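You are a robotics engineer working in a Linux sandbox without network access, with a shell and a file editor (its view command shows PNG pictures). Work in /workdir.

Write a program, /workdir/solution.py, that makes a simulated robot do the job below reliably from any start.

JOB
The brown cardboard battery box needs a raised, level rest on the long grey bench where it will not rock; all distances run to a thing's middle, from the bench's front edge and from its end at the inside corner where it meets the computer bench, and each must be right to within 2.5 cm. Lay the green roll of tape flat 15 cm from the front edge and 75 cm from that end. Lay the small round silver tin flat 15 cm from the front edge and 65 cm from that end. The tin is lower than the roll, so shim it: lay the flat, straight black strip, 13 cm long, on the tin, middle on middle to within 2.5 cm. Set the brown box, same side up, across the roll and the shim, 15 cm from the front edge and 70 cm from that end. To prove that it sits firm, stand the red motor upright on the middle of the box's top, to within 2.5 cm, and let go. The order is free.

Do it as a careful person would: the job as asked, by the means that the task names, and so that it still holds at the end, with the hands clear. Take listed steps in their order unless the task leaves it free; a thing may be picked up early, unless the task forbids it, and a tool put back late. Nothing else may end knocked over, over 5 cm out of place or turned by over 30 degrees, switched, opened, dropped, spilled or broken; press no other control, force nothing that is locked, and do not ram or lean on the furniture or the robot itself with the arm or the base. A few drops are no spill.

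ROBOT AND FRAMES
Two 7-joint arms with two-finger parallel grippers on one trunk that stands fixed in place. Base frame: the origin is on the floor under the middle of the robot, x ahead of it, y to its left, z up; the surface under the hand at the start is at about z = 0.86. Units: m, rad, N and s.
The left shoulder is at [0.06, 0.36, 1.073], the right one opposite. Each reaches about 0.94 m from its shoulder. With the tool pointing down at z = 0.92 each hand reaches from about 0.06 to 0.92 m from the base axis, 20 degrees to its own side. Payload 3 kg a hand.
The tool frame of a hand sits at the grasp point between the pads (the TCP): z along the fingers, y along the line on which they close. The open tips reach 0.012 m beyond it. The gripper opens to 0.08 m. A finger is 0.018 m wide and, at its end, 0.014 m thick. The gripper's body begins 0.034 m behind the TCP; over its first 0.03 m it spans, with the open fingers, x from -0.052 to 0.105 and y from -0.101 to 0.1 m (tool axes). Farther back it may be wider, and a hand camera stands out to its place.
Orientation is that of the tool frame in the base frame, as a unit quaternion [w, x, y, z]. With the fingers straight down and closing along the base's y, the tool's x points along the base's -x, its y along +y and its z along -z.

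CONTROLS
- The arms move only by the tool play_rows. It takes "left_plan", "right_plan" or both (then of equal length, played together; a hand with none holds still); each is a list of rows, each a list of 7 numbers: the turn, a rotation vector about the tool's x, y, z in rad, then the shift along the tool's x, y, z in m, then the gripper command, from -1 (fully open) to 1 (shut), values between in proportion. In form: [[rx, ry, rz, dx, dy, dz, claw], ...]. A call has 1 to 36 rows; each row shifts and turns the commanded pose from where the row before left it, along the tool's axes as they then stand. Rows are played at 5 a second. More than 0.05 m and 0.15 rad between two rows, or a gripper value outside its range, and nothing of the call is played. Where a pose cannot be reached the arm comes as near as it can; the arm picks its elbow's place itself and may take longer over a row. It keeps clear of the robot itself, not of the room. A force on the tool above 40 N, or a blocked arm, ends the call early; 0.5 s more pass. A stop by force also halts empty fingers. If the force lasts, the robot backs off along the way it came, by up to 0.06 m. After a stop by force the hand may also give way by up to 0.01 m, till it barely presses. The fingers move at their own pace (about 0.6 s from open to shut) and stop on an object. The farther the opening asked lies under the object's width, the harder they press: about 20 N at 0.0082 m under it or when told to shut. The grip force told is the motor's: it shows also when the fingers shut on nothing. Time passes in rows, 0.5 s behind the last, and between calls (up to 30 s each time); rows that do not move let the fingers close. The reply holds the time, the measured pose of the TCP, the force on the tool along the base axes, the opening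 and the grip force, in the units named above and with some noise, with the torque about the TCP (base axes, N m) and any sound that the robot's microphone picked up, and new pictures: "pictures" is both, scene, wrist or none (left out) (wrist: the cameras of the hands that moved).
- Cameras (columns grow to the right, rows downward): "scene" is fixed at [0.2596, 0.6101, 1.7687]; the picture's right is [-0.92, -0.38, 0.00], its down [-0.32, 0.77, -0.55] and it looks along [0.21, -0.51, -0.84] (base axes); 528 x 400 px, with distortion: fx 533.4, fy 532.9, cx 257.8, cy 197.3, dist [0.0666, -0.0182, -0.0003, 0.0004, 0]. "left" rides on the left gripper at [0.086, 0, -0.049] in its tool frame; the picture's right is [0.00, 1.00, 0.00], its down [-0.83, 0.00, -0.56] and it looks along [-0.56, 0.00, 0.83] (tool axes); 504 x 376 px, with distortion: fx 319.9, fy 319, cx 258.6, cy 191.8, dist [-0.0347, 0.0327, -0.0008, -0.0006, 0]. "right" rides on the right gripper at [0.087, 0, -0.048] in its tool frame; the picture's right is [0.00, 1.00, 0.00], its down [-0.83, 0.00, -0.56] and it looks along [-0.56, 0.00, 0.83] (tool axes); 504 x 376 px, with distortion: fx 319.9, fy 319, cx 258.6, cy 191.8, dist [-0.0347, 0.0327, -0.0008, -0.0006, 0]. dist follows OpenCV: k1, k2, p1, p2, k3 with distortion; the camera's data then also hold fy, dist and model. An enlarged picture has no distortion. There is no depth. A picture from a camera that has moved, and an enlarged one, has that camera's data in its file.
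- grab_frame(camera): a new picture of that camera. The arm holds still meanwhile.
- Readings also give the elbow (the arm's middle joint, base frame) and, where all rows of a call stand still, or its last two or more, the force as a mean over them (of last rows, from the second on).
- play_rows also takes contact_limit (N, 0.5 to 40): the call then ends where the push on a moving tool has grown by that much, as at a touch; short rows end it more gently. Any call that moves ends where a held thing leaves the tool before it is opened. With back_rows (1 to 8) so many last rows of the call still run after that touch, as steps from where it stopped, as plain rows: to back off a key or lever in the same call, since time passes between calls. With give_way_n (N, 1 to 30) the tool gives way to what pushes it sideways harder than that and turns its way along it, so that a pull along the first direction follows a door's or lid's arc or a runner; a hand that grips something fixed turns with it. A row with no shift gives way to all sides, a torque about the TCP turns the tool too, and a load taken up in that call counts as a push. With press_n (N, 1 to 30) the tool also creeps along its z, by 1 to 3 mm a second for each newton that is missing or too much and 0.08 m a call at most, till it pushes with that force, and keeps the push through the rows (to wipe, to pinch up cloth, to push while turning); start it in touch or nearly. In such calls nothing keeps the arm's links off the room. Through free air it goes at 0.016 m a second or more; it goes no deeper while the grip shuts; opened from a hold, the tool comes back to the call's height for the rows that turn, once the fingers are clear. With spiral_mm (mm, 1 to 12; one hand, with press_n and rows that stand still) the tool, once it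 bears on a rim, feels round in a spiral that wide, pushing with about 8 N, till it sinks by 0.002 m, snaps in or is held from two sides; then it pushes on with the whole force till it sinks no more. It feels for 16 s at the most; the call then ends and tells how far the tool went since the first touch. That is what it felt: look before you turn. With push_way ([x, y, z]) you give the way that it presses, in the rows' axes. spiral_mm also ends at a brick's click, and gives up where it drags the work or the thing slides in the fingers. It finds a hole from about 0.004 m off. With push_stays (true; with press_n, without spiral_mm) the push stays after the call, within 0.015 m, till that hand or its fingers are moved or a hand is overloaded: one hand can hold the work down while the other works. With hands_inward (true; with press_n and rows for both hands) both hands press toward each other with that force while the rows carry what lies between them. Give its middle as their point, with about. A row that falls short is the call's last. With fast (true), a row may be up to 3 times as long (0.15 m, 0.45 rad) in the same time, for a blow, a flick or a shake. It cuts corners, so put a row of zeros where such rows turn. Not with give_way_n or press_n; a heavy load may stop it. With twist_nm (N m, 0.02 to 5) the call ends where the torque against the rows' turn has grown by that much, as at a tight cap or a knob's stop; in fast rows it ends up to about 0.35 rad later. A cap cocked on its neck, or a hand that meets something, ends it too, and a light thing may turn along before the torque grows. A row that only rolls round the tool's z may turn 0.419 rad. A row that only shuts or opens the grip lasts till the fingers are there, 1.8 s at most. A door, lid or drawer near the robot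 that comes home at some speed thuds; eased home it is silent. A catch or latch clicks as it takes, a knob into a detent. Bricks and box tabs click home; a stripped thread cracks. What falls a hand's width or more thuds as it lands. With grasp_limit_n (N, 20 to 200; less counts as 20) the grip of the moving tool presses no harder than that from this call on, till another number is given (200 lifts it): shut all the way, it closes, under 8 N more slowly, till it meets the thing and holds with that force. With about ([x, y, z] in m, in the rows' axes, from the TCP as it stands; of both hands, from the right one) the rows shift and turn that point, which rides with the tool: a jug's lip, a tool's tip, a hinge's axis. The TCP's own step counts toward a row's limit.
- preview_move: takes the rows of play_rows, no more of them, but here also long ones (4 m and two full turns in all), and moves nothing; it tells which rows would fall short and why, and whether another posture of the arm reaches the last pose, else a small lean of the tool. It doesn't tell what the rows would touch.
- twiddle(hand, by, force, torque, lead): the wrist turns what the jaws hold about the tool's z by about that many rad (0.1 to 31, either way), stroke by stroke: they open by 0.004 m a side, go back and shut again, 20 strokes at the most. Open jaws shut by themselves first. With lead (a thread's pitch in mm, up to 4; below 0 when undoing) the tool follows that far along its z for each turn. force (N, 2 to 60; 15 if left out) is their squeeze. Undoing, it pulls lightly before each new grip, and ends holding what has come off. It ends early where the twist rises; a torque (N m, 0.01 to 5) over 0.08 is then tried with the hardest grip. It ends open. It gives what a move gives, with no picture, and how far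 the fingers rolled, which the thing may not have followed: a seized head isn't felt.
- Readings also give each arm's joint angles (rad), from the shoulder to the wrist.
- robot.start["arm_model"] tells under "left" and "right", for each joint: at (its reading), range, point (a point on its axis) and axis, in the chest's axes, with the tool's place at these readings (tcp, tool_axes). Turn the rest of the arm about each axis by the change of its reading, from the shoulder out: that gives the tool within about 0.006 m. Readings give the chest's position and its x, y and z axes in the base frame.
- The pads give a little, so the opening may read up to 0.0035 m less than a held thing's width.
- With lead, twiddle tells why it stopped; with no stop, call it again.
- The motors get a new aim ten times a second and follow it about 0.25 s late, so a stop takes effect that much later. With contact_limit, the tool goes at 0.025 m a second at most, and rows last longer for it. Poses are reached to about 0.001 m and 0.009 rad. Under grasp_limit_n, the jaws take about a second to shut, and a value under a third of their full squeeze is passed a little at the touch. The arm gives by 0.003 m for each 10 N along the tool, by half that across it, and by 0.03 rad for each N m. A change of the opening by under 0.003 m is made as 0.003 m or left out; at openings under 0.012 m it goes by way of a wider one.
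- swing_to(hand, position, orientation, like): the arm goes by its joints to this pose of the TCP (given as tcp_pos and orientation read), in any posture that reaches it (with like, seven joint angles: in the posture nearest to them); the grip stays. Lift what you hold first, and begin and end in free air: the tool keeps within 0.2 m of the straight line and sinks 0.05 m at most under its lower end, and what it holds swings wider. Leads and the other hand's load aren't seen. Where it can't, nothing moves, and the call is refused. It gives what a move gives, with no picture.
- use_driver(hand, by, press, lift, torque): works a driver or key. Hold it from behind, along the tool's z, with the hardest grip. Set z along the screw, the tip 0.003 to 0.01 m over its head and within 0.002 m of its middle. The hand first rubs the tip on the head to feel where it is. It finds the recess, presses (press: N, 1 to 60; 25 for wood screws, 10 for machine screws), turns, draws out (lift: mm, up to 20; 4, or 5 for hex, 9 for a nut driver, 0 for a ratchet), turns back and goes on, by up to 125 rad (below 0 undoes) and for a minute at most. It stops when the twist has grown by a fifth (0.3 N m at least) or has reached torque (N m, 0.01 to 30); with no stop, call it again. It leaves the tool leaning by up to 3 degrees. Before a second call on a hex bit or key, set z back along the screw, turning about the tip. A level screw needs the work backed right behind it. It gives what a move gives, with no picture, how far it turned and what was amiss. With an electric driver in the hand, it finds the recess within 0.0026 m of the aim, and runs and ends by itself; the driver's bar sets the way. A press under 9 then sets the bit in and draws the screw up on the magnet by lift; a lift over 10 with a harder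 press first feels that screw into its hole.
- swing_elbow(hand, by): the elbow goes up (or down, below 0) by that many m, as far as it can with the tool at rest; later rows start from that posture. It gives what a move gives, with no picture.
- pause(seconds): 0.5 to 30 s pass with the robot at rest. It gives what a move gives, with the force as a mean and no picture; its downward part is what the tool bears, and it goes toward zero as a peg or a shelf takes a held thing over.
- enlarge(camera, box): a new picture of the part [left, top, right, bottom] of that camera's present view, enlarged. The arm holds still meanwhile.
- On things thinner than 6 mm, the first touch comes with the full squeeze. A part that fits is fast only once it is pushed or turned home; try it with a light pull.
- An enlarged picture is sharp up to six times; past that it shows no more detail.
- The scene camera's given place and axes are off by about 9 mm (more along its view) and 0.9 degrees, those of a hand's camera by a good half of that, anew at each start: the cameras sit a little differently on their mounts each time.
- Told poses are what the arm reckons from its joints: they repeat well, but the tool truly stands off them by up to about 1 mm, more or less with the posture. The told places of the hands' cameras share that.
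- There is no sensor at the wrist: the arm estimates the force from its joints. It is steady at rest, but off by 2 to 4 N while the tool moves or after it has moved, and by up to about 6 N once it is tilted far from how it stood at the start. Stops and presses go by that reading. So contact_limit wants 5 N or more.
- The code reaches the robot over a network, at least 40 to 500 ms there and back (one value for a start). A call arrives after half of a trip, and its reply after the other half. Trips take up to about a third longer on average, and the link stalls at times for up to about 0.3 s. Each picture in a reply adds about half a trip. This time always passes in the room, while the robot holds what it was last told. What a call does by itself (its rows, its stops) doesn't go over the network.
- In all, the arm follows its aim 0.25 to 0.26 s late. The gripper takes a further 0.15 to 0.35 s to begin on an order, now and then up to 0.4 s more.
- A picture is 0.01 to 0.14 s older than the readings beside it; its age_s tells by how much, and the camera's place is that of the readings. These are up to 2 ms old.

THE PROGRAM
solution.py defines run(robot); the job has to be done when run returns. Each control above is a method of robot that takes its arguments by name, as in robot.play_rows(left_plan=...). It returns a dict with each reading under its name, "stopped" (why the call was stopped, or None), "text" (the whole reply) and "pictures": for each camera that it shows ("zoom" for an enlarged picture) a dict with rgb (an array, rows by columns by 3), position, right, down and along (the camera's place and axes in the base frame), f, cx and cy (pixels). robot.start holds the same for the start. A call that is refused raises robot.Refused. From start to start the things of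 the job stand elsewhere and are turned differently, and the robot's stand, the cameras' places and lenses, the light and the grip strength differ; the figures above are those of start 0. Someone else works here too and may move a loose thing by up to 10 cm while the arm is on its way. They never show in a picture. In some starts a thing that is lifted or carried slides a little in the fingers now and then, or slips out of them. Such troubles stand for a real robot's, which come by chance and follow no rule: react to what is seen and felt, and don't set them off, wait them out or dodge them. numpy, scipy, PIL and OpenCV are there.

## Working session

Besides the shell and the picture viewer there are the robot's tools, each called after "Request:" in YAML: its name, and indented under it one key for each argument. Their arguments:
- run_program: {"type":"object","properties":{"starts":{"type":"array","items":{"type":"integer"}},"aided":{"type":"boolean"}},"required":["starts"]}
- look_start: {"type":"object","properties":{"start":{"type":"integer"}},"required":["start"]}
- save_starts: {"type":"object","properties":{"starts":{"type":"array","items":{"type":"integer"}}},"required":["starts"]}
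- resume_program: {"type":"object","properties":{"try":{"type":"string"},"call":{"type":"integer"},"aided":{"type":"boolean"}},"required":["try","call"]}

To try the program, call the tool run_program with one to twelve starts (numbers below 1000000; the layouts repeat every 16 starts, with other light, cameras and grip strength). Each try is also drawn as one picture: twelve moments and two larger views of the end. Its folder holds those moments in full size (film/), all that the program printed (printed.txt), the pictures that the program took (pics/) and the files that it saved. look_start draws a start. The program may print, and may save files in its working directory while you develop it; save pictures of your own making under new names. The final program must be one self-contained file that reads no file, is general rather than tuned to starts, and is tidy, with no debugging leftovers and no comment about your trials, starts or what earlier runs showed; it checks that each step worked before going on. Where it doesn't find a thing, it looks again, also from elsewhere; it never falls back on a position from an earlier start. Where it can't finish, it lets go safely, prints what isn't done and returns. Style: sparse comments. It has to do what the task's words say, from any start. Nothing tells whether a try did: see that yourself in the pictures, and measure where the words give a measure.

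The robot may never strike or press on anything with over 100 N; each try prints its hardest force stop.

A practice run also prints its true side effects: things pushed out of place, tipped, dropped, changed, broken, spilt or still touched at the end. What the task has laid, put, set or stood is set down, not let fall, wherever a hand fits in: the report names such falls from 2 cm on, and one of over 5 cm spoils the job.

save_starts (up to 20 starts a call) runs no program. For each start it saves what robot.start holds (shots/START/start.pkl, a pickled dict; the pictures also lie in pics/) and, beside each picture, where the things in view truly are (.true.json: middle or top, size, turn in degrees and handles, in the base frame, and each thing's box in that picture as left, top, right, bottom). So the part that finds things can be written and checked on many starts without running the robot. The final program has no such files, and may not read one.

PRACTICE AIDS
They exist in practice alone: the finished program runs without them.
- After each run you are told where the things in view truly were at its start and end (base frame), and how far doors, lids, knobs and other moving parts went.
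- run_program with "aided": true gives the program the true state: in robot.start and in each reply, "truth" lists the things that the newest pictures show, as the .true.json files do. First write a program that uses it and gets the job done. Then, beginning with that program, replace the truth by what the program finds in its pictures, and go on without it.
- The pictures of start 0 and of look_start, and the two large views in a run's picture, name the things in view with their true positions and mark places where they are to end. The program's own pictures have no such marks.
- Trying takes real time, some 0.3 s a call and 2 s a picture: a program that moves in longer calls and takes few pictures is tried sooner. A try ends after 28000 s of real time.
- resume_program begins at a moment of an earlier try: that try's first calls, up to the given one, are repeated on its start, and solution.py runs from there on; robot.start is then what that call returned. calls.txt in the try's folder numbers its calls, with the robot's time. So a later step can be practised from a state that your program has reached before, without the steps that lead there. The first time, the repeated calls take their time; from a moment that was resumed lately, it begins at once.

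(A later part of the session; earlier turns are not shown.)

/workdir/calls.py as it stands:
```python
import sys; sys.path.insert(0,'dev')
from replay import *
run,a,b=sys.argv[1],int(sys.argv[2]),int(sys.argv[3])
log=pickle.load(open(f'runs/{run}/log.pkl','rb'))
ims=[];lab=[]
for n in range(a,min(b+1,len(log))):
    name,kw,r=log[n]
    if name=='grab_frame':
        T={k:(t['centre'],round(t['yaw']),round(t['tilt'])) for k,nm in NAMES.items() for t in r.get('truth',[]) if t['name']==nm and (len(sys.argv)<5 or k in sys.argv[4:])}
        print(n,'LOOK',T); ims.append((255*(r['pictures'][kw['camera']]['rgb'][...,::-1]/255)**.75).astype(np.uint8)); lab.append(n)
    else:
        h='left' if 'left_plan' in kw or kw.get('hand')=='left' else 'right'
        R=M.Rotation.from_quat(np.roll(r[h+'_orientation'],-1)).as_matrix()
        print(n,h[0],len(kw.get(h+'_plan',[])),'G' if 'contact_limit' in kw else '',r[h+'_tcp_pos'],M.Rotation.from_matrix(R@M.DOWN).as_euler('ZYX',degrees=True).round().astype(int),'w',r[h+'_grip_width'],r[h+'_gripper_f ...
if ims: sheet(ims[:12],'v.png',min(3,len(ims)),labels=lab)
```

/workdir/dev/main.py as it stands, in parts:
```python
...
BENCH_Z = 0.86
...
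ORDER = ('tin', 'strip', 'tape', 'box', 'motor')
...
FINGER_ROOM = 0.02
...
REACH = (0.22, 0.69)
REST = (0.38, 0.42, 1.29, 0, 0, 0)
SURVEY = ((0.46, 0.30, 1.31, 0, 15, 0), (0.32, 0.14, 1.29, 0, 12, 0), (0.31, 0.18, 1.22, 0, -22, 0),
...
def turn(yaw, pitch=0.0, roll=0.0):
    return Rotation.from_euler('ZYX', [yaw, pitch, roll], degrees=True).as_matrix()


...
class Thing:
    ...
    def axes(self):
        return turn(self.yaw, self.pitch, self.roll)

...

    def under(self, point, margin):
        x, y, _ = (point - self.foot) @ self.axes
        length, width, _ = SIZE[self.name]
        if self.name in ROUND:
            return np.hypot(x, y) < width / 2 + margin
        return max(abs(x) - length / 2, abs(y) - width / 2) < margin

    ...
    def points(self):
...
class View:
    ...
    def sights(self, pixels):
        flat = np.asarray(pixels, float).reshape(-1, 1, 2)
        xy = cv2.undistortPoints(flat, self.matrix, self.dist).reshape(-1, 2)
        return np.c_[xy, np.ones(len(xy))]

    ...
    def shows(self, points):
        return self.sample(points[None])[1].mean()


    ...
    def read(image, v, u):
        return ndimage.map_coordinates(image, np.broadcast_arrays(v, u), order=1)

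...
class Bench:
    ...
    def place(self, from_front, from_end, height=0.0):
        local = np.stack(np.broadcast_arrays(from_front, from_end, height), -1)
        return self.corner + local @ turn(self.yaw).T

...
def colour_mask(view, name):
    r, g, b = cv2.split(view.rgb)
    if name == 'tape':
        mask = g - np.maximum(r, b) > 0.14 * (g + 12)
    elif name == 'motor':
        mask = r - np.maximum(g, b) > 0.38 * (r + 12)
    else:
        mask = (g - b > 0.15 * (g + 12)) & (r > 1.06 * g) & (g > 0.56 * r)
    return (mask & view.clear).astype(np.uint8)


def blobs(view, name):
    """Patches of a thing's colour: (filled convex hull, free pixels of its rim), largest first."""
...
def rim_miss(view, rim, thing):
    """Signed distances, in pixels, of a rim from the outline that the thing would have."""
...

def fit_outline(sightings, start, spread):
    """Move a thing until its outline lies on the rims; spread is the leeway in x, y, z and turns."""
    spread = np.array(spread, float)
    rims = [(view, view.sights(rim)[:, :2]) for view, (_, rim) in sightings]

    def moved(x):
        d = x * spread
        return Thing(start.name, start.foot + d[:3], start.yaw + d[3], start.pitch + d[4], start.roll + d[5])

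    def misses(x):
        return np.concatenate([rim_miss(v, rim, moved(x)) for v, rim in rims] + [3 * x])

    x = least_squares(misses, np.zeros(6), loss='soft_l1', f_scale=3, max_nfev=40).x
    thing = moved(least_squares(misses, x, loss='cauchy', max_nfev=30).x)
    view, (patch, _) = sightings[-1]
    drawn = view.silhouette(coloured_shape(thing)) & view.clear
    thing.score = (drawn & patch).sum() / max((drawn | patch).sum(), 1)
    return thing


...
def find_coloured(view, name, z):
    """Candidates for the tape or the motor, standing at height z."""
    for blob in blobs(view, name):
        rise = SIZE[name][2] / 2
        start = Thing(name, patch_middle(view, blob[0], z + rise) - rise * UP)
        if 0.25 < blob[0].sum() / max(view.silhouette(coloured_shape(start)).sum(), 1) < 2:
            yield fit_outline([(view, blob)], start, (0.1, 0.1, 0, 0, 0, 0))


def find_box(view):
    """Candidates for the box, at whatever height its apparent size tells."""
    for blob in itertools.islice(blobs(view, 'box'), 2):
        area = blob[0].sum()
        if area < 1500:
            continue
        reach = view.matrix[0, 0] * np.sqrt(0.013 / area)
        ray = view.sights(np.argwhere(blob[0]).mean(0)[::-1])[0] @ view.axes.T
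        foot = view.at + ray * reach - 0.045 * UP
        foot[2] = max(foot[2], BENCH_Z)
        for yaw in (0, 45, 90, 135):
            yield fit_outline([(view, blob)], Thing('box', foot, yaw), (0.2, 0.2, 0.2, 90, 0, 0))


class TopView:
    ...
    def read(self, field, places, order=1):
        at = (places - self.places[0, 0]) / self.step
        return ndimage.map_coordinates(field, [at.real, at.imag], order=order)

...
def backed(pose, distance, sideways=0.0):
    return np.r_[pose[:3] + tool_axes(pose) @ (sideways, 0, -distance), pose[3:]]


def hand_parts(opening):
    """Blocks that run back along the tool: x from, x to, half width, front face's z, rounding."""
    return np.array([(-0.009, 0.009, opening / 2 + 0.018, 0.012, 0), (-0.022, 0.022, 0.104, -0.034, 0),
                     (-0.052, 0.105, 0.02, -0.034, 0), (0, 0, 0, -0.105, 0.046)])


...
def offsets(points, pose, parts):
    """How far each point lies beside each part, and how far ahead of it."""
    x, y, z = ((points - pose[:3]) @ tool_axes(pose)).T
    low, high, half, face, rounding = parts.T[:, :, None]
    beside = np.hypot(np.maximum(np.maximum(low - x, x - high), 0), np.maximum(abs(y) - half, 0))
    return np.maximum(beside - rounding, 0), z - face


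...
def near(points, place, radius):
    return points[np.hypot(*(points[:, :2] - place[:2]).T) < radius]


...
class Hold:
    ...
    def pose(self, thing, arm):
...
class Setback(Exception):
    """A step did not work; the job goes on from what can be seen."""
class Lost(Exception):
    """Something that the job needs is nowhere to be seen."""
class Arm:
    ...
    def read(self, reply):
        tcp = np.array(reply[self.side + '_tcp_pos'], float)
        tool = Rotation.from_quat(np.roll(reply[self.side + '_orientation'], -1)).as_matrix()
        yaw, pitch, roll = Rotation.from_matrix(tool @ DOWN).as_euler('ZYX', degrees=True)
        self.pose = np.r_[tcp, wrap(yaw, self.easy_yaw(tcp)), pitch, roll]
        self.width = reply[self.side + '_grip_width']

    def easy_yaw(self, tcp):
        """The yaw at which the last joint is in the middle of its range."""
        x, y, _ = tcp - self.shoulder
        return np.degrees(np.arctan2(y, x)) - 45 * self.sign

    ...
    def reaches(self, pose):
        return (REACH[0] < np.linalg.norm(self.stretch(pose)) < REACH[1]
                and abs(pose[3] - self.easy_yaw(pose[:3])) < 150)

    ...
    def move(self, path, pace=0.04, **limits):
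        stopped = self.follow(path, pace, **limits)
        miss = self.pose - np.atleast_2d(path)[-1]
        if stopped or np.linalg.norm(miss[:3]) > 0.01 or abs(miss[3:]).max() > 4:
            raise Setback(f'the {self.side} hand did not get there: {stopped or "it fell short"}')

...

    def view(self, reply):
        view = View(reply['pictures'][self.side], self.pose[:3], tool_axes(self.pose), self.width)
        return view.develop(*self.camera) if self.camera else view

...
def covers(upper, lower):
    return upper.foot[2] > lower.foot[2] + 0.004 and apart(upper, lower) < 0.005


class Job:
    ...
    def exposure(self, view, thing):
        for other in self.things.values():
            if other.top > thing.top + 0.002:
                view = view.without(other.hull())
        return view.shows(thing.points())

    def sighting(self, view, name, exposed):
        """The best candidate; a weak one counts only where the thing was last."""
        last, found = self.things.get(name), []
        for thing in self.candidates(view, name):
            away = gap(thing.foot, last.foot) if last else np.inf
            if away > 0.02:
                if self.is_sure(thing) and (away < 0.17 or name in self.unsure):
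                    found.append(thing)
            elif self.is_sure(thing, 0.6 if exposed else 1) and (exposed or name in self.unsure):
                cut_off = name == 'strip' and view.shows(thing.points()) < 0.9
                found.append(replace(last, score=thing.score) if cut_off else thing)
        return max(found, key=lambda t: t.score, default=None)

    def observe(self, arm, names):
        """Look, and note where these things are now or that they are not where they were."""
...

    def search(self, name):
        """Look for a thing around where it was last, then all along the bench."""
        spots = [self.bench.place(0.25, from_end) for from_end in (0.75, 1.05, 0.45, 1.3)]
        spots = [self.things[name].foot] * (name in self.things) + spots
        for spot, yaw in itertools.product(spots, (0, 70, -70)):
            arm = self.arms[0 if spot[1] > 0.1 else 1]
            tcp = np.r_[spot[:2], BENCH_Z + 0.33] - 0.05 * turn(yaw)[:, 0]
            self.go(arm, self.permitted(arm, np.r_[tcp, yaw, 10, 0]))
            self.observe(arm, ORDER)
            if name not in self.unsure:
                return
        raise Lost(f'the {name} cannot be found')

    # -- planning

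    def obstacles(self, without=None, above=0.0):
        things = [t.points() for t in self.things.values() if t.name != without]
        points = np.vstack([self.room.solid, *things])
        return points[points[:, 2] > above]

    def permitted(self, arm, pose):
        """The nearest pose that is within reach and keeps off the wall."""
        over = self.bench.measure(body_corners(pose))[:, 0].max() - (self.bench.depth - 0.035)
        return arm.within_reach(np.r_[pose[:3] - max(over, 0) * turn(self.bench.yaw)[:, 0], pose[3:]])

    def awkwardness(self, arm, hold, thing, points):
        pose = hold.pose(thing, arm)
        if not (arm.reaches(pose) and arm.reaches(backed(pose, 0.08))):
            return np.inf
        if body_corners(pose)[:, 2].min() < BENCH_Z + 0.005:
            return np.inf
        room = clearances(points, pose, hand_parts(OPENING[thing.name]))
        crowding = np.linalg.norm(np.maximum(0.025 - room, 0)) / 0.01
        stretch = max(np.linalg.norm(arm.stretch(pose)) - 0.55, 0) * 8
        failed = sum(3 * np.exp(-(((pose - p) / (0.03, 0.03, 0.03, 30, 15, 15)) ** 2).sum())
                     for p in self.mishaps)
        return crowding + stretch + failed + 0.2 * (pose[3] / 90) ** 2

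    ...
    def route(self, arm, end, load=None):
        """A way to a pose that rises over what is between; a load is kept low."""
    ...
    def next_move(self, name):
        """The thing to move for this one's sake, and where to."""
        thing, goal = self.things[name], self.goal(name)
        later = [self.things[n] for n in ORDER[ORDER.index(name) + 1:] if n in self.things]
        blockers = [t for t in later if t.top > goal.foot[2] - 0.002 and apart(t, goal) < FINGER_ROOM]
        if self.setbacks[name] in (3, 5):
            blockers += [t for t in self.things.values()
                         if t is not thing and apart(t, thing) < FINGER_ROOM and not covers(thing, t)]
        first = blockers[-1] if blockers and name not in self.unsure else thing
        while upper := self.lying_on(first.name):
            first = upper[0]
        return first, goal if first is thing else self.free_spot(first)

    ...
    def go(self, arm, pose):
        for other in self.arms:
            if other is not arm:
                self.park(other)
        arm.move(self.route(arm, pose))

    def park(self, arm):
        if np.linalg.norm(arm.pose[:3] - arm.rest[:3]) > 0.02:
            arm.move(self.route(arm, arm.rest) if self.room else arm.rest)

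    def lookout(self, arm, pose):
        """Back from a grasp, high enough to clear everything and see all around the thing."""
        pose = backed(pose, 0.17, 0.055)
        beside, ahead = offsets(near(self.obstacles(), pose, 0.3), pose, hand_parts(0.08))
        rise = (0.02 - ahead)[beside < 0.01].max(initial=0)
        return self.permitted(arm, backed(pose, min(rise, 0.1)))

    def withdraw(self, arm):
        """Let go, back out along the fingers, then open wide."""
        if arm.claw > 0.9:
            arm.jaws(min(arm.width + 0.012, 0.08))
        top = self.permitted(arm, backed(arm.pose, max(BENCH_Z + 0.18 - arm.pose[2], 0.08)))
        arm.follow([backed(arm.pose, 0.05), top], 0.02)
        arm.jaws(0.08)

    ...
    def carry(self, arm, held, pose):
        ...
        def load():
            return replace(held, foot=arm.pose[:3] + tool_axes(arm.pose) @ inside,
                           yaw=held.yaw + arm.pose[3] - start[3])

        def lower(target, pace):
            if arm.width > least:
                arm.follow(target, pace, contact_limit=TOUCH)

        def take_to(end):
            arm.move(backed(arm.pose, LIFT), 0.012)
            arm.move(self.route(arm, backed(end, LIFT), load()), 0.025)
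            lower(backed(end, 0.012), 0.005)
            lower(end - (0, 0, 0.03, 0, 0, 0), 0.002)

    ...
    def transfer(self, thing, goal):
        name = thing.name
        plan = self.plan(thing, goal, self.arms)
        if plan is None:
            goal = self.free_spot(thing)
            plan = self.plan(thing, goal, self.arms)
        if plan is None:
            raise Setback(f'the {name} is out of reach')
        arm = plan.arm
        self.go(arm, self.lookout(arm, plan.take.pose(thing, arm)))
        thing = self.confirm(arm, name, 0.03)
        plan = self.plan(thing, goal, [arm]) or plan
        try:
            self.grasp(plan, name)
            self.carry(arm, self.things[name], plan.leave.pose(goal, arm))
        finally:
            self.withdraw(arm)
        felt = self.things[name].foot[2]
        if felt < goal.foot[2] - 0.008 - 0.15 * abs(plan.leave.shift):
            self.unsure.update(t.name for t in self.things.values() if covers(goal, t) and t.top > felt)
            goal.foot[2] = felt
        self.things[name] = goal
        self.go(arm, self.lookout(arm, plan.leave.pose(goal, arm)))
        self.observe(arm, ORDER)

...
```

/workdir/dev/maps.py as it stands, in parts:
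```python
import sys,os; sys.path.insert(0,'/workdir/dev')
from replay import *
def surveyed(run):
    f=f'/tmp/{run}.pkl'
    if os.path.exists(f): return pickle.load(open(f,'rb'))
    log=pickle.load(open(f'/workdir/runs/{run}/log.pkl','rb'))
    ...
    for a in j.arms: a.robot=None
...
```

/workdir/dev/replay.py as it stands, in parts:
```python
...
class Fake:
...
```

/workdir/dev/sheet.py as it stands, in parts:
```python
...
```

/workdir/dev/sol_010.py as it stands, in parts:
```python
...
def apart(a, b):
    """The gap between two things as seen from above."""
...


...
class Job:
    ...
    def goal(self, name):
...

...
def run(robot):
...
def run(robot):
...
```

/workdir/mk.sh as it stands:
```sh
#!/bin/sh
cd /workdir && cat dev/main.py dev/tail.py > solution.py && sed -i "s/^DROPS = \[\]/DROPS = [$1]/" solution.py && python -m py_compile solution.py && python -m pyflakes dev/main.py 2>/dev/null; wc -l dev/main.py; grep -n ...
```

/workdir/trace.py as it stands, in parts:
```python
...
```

```bash
cd /workdir && python - <<'EOF'
import pickle,glob,numpy as np,sys
sys.path.insert(0,'dev'); import main as M
for f in sorted(glob.glob('runs/0[01]*/log.pkl')):
    log=pickle.load(open(f,'rb'))
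    if not isinstance(log[0],tuple) or f<'runs/007': continue
    class R: start=log[0][2]
    arms=[M.Arm(R,'left'),M.Arm(R,'right')]
    for n,(name,kw,r) in enumerate(log):
        if 'leant' in r.get('text','') or 'touched' in r.get('text',''): print(f,n,[l for l in r['text'].split('\n') if 'leant' in l or 'touched' in l])
        for a in arms:
            if a.side+'_plan' in kw:
                a.read(r); e=r[a.side+'_elbow']
                if abs(e[1])>.54 and not('010_start8' in f and n>150): print(f[5:17],n,a.side,a.pose.round(2),e,r[a.side+'_joint angles'])
EOF
```

```text
009_start2/l 104 left [ 0.38  0.42  1.29  0.34 -0.23 -0.  ] [-0.017, 0.5812, 1.3011] [-2.108, 1.0, 2.539, 2.087, -0.532, 1.913, 0.489]
009_start2/l 142 left [ 0.38  0.42  1.29 -0.34 -0.   -0.34] [0.037, 0.6261, 1.261] [-1.841, 1.157, 2.505, 2.056, -0.656, 2.051, 0.661]
009_start2/l 160 left [ 0.41  0.38  1.19  3.44 -0.02  0.57] [0.0451, 0.636, 1.2458] [-1.834, 1.185, 2.367, 2.306, -0.738, 1.819, 0.801]
009_start2/l 162 left [ 0.46  0.38  1.18  3.9   0.   -0.11] [0.078, 0.627, 1.2608] [-1.747, 1.105, 2.244, 2.203, -0.789, 1.756, 0.766]
009_start2/l 163 left [ 0.46  0.38  1.08  3.9  -0.23 -0.01] [0.0691, 0.6462, 1.2301] [-1.792, 1.183, 2.082, 2.421, -0.942, 1.583, 0.805]
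009_start2/l 165 left [ 0.47  0.38  1.02  3.9  -0.23 -0.01] [0.0702, 0.6521, 1.2199] [-1.803, 1.189, 1.96, 2.501, -1.04, 1.48, 0.82]
009_start2/l 166 left [ 0.47  0.38  1.02  4.47 -0.23 -0.01] [0.0689, 0.651, 1.22] [-1.803, 1.187, 1.962, 2.501, -1.04, 1.478, 0.829]
009_start2/l 167 left [ 0.46  0.38  1.06  4.47 -0.11 -0.  ] [0.07, 0.649, 1.225] [-1.796, 1.19, 2.037, 2.452, -0.979, 1.548, 0.82]
009_start2/l 175 left [ 0.38  0.42  1.29 -0.11 -0.11 -0.11] [0.0471, 0.6331, 1.252] [-1.798, 1.189, 2.512, 2.053, -0.679, 2.084, 0.698]
010_start8/l 113 left [0.41 0.37 1.2  3.21 0.22 0.24] [-0.0271, 0.5551, 1.3199] [0.922, -0.906, -0.639, 2.337, -0.49, 1.602, 0.532]
010_start8/l 116 left [ 0.46  0.38  1.08  4.24 -0.11 -0.  ] [0.0138, 0.5409, 1.3409] [0.972, -0.74, -0.894, 2.477, -0.588, 1.244, 0.517]
010_start8/l 120 left [ 0.46  0.38  1.06  3.9  -0.11 -0.23] [0.0201, 0.542, 1.3408] [0.988, -0.728, -0.937, 2.506, -0.613, 1.192, 0.515]
010_start8/l 135 left [ 0.38  0.42  1.29  0.   -0.11 -0.11] [-0.0398, 0.5489, 1.3201] [0.876, -0.92, -0.559, 2.101, -0.454, 1.847, 0.38]
010_start8/l 143 left [ 0.38  0.42  1.29 -0.23  0.11 -0.23] [-0.0381, 0.548, 1.3219] [0.88, -0.911, -0.567, 2.096, -0.452, 1.843, 0.37]
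runs/010_start8/log.pkl 152 ['the left forearm leant on something, up to 14 N']
runs/010_start8/log.pkl 155 ['the left forearm leant on something, up to 30 N']
runs/010_start8/log.pkl 157 ['the left forearm leant on something, up to 21 N']
runs/010_start8/log.pkl 158 ['the left forearm leant on something, up to 12 N']
runs/010_start8/log.pkl 173 ['the left forearm leant on something, up to 45 N']
runs/010_start8/log.pkl 174 ['the left forearm leant on something, up to 13 N']
```

```bash
cd /workdir && cat > t8.py <<'EOF'
import sys,os; sys.path.insert(0,'/workdir/dev')
from replay import Fake,End,np
import sol_010 as S
r=Fake('010_start6',200); os.chdir('/tmp')
old=S.Job.next_move
def nm(self,name):
    a,b=old(self,name)
    if r.n>160: print(r.n,name,self.unsure,'->',a.name,b.foot.round(3),{n:(t.foot.round(3).tolist(),round(S.apart(t,self.goal(name)),4)) for n,t in self.things.items()})
    return a,b
S.Job.next_move=nm
try: S.run(r)
except End: pass
EOF
python t8.py | grep '\->'
```

```text
165 motor set() -> box [ 0.5   -0.027  0.86 ] {'box': ([0.351, -0.129, 0.879], np.float64(0.0001)), 'tape': ([0.351, -0.077, 0.86], np.float64(0.0023)), 'tin': ([0.348, -0.179, 0.86], np.float64(0.002)), 'strip': ([0.35, -0.177, 0.874], np.float64(0.0101)), 'motor': ([0.429, -0.147, 0.86], np.float64(0.0328))}
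180 box set() -> box [ 0.35  -0.127  0.879] {'box': ([0.501, -0.027, 0.86], np.float64(0.0753)), 'tape': ([0.35, -0.077, 0.86], np.float64(0.0005)), 'tin': ([0.348, -0.179, 0.86], np.float64(0.0002)), 'strip': ([0.35, -0.177, 0.874], np.float64(0.0021)), 'motor': ([0.432, -0.148, 0.86], np.float64(0.0205))}
196 motor set() -> box [ 0.5   -0.027  0.86 ] {'box': ([0.351, -0.128, 0.878], np.float64(0.0001)), 'tape': ([0.35, -0.077, 0.86], np.float64(0.0013)), 'tin': ([0.348, -0.179, 0.86], np.float64(0.0025)), 'strip': ([0.35, -0.177, 0.874], np.float64(0.0108)), 'motor': ([0.432, -0.149, 0.86], np.float64(0.0365))}
```

```bash
cd /workdir && python trace.py sol_010 010_start9 56 190 box strip tape | grep -v '^#' | cut -c1-170 | sed -n '1,8p;14,40p'; python calls.py 010_start9 126 156 box strip tape | grep -E "LOOK|G " | cut -c1-170
```

```text
Setback: the strip slipped out of the fingers.
66  | box e(-8 -6 11) y3 t0 s0.99 | strip e(-2 -1 0) y-153 t0 s0.79 | tape e(-1 -1 0) y0 t0 s0.98
68  | strip e(-1 -2 0) y-153 t0 s0.80
72  | strip? e(56 43 0) y-153 t0 s0.80
Setback: the strip is not where it was.
76  | box e(-8 -6 11) y3 t0 s0.99 | strip e(-1 -1 0) y-153 t0 s0.79 | tape e(-1 -1 0) y0 t0 s0.98
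79  | strip e(-1 -0 0) y-153 t0 s0.78
83  | strip e(-1 -1 0) y-153 t0 s0.76
115  | box e(-0 0 0) y4 t0 s0.98
Setback: the box slipped out of the fingers.
129  | box e(-1 -1 0) y259 t0 s0.99 | strip e(-1 -1 0) y181 t0 s0.42 | tape e(-1 -1 0) y0 t0 s0.97
132  | strip e(1 -1 0) y180 t0 s0.45
136  | strip? e(1 -1 0) y180 t0 s0.45
Setback: the strip is not where it was.
141  | box e(1 0 -3) y259 t0 s0.98 | strip e(-1 -1 0) y181 t0 s0.45 | tape e(-1 -0 0) y0 t0 s0.97
143  | box e(-1 -0 -1) y259 t0 s0.98
146  | box e(-10 0 16) y259 t0 s0.91
Setback: the right hand met something on its way down.
151  | box e(-0 -0 0) y259 t0 s0.98
154  | box e(-0 0 0) y259 t0 s0.87
164  | box e(-1 -0 -1) y259 t0 s0.98 | strip? e(-1 -1 0) y181 t0 s0.45 | tape e(-1 -0 0) y0 t0 s0.98
167  | box e(2 1 -4) y-101 t0 s0.99 | strip e(-0 -2 0) y180 t0 s0.63 | tape e(-0 -0 0) y0 t0 s0.98
170  | tape e(1 1 0) y0 t0 s0.98
173  | tape e(1 1 0) y0 t0 s0.98
184  | box e(2 1 -1) y259 t0 s0.99 | strip e(-0 3 0) y181 t0 s0.57 | tape e(0 0 0) y0 t0 s0.98
187  | box e(-0 -0 -1) y259 t0 s0.98
190  | box e(-0 -0 -0) y259 t0 s0.99
129 LOOK {'tape': ([0.32, -0.031, 0.869], 179, 0), 'strip': ([0.351, -0.129, 0.876], -180, 0), 'box': ([0.393, -0.028, 0.89], 79, 0)}
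132 LOOK {'tape': ([0.32, -0.031, 0.869], 179, 0), 'strip': ([0.351, -0.129, 0.876], -180, 0), 'box': ([0.393, -0.028, 0.89], 79, 0)}
135 l 7 G [0.3037, -0.1304, 0.9146] [0 0 0] w 0.048 0.0 F [0.8, -1.5, -0.9] 
136 LOOK {'tape': ([0.32, -0.031, 0.869], 179, 0), 'strip': ([0.351, -0.129, 0.876], -180, 0), 'box': ([0.393, -0.028, 0.89], 79, 0)}
141 LOOK {'tape': ([0.32, -0.031, 0.869], 179, 0), 'strip': ([0.351, -0.129, 0.876], -180, 0), 'box': ([0.393, -0.028, 0.89], 79, 0)}
143 LOOK {'tape': ([0.32, -0.031, 0.869], 179, 0), 'strip': ([0.351, -0.129, 0.876], -180, 0), 'box': ([0.393, -0.028, 0.89], 79, 0)}
145 r 6 G [0.3921, -0.0273, 0.9543] [79  0  0] w 0.0795 0.1 F [-1.0, -0.8, 1.3] 
146 LOOK {'tape': ([0.32, -0.031, 0.869], 179, 0), 'strip': ([0.351, -0.129, 0.876], -180, 0), 'box': ([0.393, -0.028, 0.89], 79, 0)}
147 r 15 G [0.3833, -0.0274, 0.932] [79  0  0] w 0.0795 0.1 F [-0.3, 0.4, 0.6] in row 13 (right hand): the force on the tool changed by as mu
151 LOOK {'tape': ([0.32, -0.031, 0.869], 179, 0), 'strip': ([0.351, -0.129, 0.876], -180, 0), 'box': ([0.393, -0.028, 0.89], 79, 0)}
153 l 6 G [0.3923, -0.0278, 0.9559] [-101    0    0] w 0.08 0.0 F [2.5, -0.9, -1.5] 
154 LOOK {'tape': ([0.32, -0.031, 0.869], 179, 0), 'strip': ([0.351, -0.129, 0.876], -180, 0), 'box': ([0.393, -0.028, 0.89], 79, 0)}
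155 l 14 G [0.3923, -0.0276, 0.8995] [-101    0    0] w 0.08 0.1 F [-0.6, -0.6, -2.2] 
```

View /workdir/v.png

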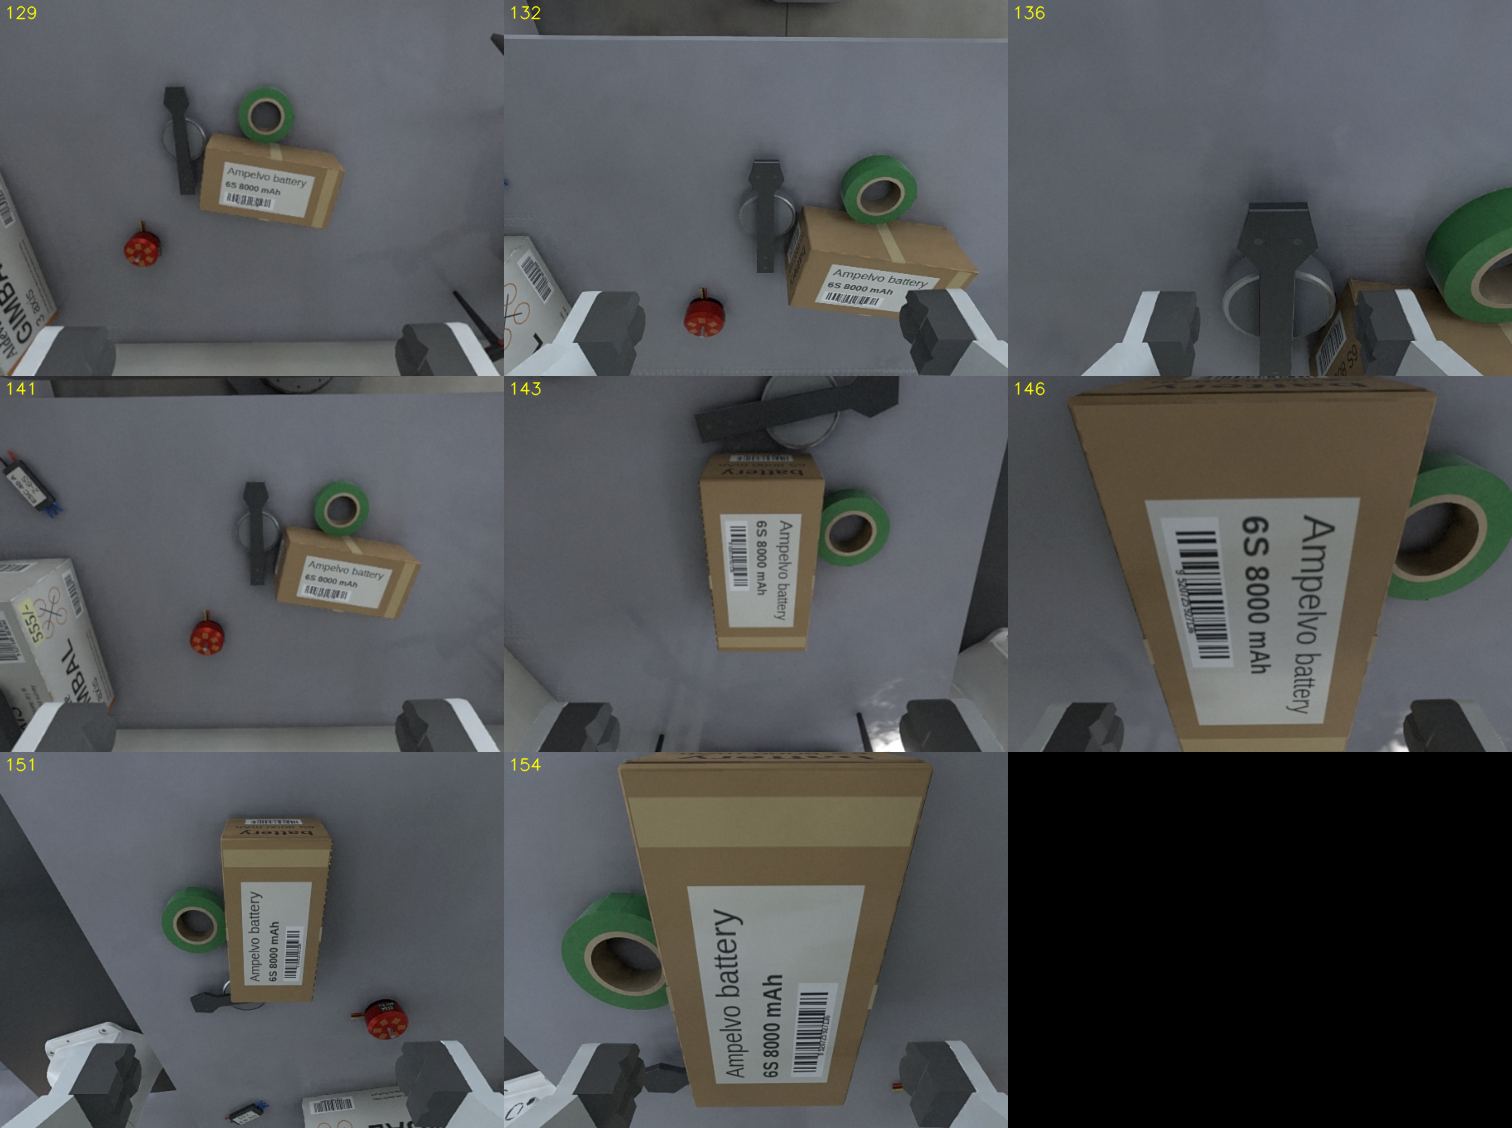

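```bash
cd /workdir && python trace.py sol_010 010_start9 90 190 tin strip | grep -v '^#' | cut -c1-170 | grep tin;  python trace.py sol_010 010_start6 60 120 tin strip | grep -v '^#' | cut -c1-170; python trace.py sol_010 010_start8 60 120 tin strip | grep -v '^#' | cut -c1-170
```

```text
94  | tin e(3 -1 0) y0 t0 s0.54 | strip e(1 -0 0) y181 t0 s0.60
110  | tin e(3 -1 0) y0 t0 s0.54 | strip e(-1 2 0) y181 t0 s0.56
129  | tin e(3 -1 0) y0 t0 s0.54 | strip e(-1 -1 0) y181 t0 s0.42
141  | tin e(3 -1 0) y0 t0 s0.54 | strip e(-1 -1 0) y181 t0 s0.45
164  | tin e(3 -1 0) y0 t0 s0.54 | strip? e(-1 -1 0) y181 t0 s0.45
167  | tin e(3 -1 0) y0 t0 s0.54 | strip e(-0 -2 0) y180 t0 s0.63
184  | tin e(3 -1 0) y0 t0 s0.54 | strip e(-0 3 0) y181 t0 s0.57
Setback: the strip slipped out of the fingers.
66  | tin e(-1 -2 0) y0 t0 s0.53 | strip e(1 1 0) y-158 t0 s0.77
69  | strip e(4 1 0) y-158 t0 s0.72
73  | strip e(15 5 0) y-158 t0 s0.49
84  | tin e(-1 -1 0) y0 t0 s0.53 | strip e(3 -1 0) y-0 t0 s0.53
86  | strip e(1 -1 0) y-0 t0 s0.57
90  | strip e(-1 -1 0) y-0 t0 s0.60
101  | tin e(-1 -1 0) y0 t0 s0.53 | strip e(1 -1 0) y-0 t0 s0.53
117  | tin e(-1 -1 0) y0 t0 s0.53 | strip e(1 2 0) y1 t0 s0.37
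Setback: the strip slipped out of the fingers.
66  | tin e(-3 1 0) y0 t0 s0.47 | strip e(1 1 0) y-159 t0 s0.76
69  | strip e(3 -0 0) y-159 t0 s0.65
73  | strip? e(3 -0 0) y-159 t0 s0.65
Setback: the strip is not where it was.
78  | tin e(0 1 0) y0 t0 s0.48 | strip e(1 0 0) y-159 t0 s0.76
81  | strip e(2 -0 0) y-159 t0 s0.65
85  | strip? e(2 -0 0) y-159 t0 s0.65
96  | tin e(0 1 0) y0 t0 s0.48 | strip e(2 -1 0) y-0 t0 s0.67
112  | tin e(0 1 0) y0 t0 s0.48 | strip e(1 -2 0) y-0 t0 s0.59
```

```bash
cd /workdir && python - <<'EOF'
s=open('dev/main.py').read()
def rep(a,b,n=1):
    global s
    assert s.count(a)==n,(a,s.count(a))
    s=s.replace(a,b)
rep("""    def under(self, point, margin):
        x, y, _ = (point - self.foot) @ self.axes
""","""    def under(self, points, margin):
        x, y, _ = ((points - self.foot) @ self.axes).T
""")
rep("return max(abs(x) - length / 2, abs(y) - width / 2) < margin","return np.maximum(abs(x) - length / 2, abs(y) - width / 2) < margin")
rep("""    return upper.foot[2] > lower.foot[2] + 0.004 and apart(upper, lower) < 0.005""",
"""    return (upper.foot[2] > lower.foot[2] + 0.004 and upper.top > lower.top
            and lower.under(upper.points(), -0.003).any())""")
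rep("""        return (REACH[0] < np.linalg.norm(self.stretch(pose)) < REACH[1]
                and abs(pose[3] - self.easy_yaw(pose[:3])) < 150)""",
'''        """Turned far inward, the hand would swing the elbow out and down over the bench."""
        return (REACH[0] < np.linalg.norm(self.stretch(pose)) < REACH[1]
                and -60 < self.sign * (pose[3] - self.easy_yaw(pose[:3])) < 150)''')
rep("""        self.width = reply[self.side + '_grip_width']
""","""        self.width = reply[self.side + '_grip_width']
        self.elbow = reply[self.side + '_elbow']
""")
rep("""    def view(self, reply):""","""    def raise_elbow(self):
        if self.elbow[2] < ELBOW_HEIGHT:
            self.read(self.robot.swing_elbow(hand=self.side, by=0.15))

    def view(self, reply):""")
rep("REST = (0.38","ELBOW_HEIGHT = 1.34\nREST = (0.38")
rep("""            arm.move(self.route(arm, arm.rest) if self.room else arm.rest)
""","""            arm.move(self.route(arm, arm.rest) if self.room else arm.rest)
            arm.raise_elbow()
""")
a=s.index("    def search(self"); b=s.index("    # -- planning")
s=s[:a]+'''    def search(self, name):
        """Look for a thing around where it was last, then along the bench."""
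        spots = [self.bench.place(0.25, from_end) for from_end in (0.75, 1.05, 0.5)]
        spots = [self.things[name].foot] * (name in self.things) + spots
        for spot, yaw in itertools.product(spots, (0, -70, 45, -35)):
            arm = self.arms[0 if spot[1] > 0 else 1]
            yaw *= arm.sign
            tcp = np.r_[spot[:2], BENCH_Z + 0.33] - 0.05 * turn(yaw)[:, 0]
            self.go(arm, self.raised(arm, np.r_[tcp, yaw, 10, 0]))
            self.observe(arm, ORDER)
            if name not in self.unsure:
                return
        raise Lost(f'the {name} cannot be found')

'''+s[b:]
a=s.index("    def lookout(self"); b=s.index("    def withdraw(self")
s=s[:a]+'''    def raised(self, arm, pose):
        beside, ahead = offsets(near(self.obstacles(), pose, 0.3), pose, hand_parts(0.08))
        rise = (0.02 - ahead)[beside < 0.01].max(initial=0)
        return self.permitted(arm, backed(pose, min(rise, 0.1)))

    def lookout(self, arm, pose):
        """Back from a grasp, high enough to clear everything and see all around the thing."""
        return self.raised(arm, backed(pose, 0.17, 0.055))

'''+s[b:]
rep("""        mask = (g - b > 0.15 * (g + 12)) & (r > 1.06 * g) & (g > 0.56 * r)
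""","""        mask = (g - b > 0.15 * (g + 12)) & (r > 1.06 * g) & (g > 0.56 * r)
        for roll, _ in blobs(view, 'tape'):  # the roll's core is cardboard too
            mask &= ~roll
""")
rep("""        return view.shows(thing.points())

""","""        points = thing.points()
        head = points[(points - thing.foot) @ thing.axes[:, 0] > 0.035] if thing.name == 'strip' else points
        return min(view.shows(points), view.shows(head))

""")
rep("""                cut_off = name == 'strip' and view.shows(thing.points()) < 0.9
                found.append(replace(last, score=thing.score) if cut_off else thing)
""","""                found.append(thing)
""")
rep("""        stretch = max(np.linalg.norm(arm.stretch(pose)) - 0.55, 0) * 8
""","""        if crowding > 15:
            return np.inf
        stretch = max(np.linalg.norm(arm.stretch(pose)) - 0.55, 0) * 8
""")
rep("raise Setback(f'the {name} is out of reach')","raise Setback(f'no hand can get at the {name}')")
rep("load()), 0.025)","load()))")
rep("apart(t, thing) < FINGER_ROOM and","apart(t, thing) < 0.75 * FINGER_ROOM and")
open('dev/main.py','w').write(s)
EOF
cat > t9.py <<'EOF'
import sys; sys.path.insert(0,'dev')
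from maps import *
for run,ns in (('010_start9',(129,132,141,143,146,151,154,164,167,187,190)),('010_start8',(114,117,130,132,134,137,139,142))):
  j,V,n=surveyed(run)
  for v in V:
    if v.n in ns:
        c=sorted(M.find_box(v),key=lambda t:-t.score)
        print(v.n,[(((t.middle-v.truth['box']['centre'])*1000).round().astype(int).tolist(),round(t.score,2)) for t in c[:2]])
EOF
python t9.py
```

```text
129 [([-1, -1, 0], np.float64(0.99)), ([-1, -1, 0], np.float64(0.99))]
132 [([2, 2, -2], np.float64(0.99)), ([2, 2, -2], np.float64(0.99))]
141 [([1, 0, -3], np.float64(0.98)), ([1, 0, -3], np.float64(0.98))]
143 [([-1, 0, -1], np.float64(0.98)), ([-1, 0, -1], np.float64(0.98))]
146 [([-1, 0, 0], np.float64(0.99)), ([-1, 0, 0], np.float64(0.99))]
151 [([0, 0, 0], np.float64(0.98)), ([0, 0, 0], np.float64(0.98))]
154 [([0, 0, 0], np.float64(0.99)), ([0, 0, 0], np.float64(0.99))]
164 [([-1, 0, -1], np.float64(0.98)), ([-1, 0, -1], np.float64(0.98))]
167 [([2, 1, -4], np.float64(0.99)), ([2, 1, -4], np.float64(0.99))]
187 [([0, 0, -1], np.float64(0.98)), ([0, 0, -1], np.float64(0.98))]
190 [([0, 0, 0], np.float64(0.99)), ([0, 0, 0], np.float64(0.99))]
114 [([-1, 0, 2], np.float64(0.98)), ([-1, 0, 2], np.float64(0.98))]
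117 [([0, 0, 1], np.float64(0.98)), ([0, 0, 1], np.float64(0.98))]
130 [([-11, 16, 39], np.float64(0.83)), ([-11, 16, 39], np.float64(0.83))]
132 [([-1, -8, 7], np.float64(0.79)), ([-1, -8, 7], np.float64(0.79))]
134 [([-3, 28, 40], np.float64(0.82)), ([-3, 28, 40], np.float64(0.82))]
137 [([0, 2, 7], np.float64(0.97)), ([0, 2, 7], np.float64(0.97))]
139 [([-9, 1, -44], np.float64(0.85)), ([-9, 1, -44], np.float64(0.85))]
142 [([-1, 7, 11], np.float64(0.89)), ([-1, 7, 11], np.float64(0.89))]
```

```bash
cd /workdir && python - <<'EOF'
s=open('dev/main.py').read()
def rep(a,b,n=1):
    global s
    assert s.count(a)==n,(a,s.count(a))
    s=s.replace(a,b)
rep("""        for yaw in (0, 45, 90, 135):
            yield fit_outline([(view, blob)], Thing('box', foot, yaw), (0.2, 0.2, 0.2, 90, 0, 0))
""","""        level = max((fit_outline(view, blob, Thing('box', foot, yaw), (0.2, 0.2, 0.2, 90, 0, 0))
                     for yaw in (0, 45, 90, 135)), key=lambda t: t.score)
        tilted = fit_outline(view, blob, level, (0.05, 0.05, 0.05, 20, 15, 15))
        yield tilted if tilted.score > level.score + 0.02 else level
""")
rep("fit_outline([(view, blob)], start, (0.1","fit_outline(view, blob, start, (0.1")
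rep('''def fit_outline(sightings, start, spread):
    """Move a thing until its outline lies on the rims; spread is the leeway in x, y, z and turns."""
    spread = np.array(spread, float)
    rims = [(view, view.sights(rim)[:, :2]) for view, (_, rim) in sightings]
''','''def fit_outline(view, blob, start, spread):
    """Move a thing until its outline lies on a blob's rim; spread is the leeway in x, y, z and turns."""
    patch, rim, spread = blob[0], view.sights(blob[1])[:, :2], np.array(spread, float)
''')
rep("return np.concatenate([rim_miss(v, rim, moved(x)) for v, rim in rims] + [3 * x])","return np.r_[rim_miss(view, rim, moved(x)), 3 * x]")
rep("""    view, (patch, _) = sightings[-1]
""","")
open('dev/main.py','w').write(s)
EOF
sed -i 's/round(t.score,2))/round(float(t.score),2),round(t.tilt))/' t9.py; python t9.py | tr '\n' ' '; ./mk.sh "('strip',.85,1),('box',.88,1),('motor',.6,.95)"
```

```text
129 [([-1, -1, 0], 0.99, 0)] 132 [([2, 2, -2], 0.99, 0)] 141 [([1, 0, -3], 0.98, 0)] 143 [([-1, 0, -1], 0.98, 0)] 146 [([-1, 0, 0], 0.99, 0)] 151 [([0, 0, 0], 0.98, 0)] 154 [([0, 0, 0], 0.99, 0)] 164 [([-1, 0, -1], 0.98, 0)] 167 [([2, 1, -4], 0.99, 0)] 187 [([0, 0, -1], 0.98, 0)] 190 [([0, 0, 0], 0.99, 0)] 114 [([-1, 0, 2], 0.98, 0)] 117 [([0, 0, 1], 0.98, 0)] 130 [([-11, 16, 39], 0.83, 0)] 132 [([0, -6, 7], 0.82, 4)] 134 [([3, 25, 55], 0.85, 52)] 137 [([0, 2, 7], 0.97, 0)] 139 [([-9, 1, -44], 0.85, 0), ([-121, 117, 58], 0.08, 0)] 142 [([-1, 7, 23], 0.91, 16)] 1188 dev/main.py
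1193:DROPS = [('strip',.85,1),('box',.88,1),('motor',.6,.95)]
```

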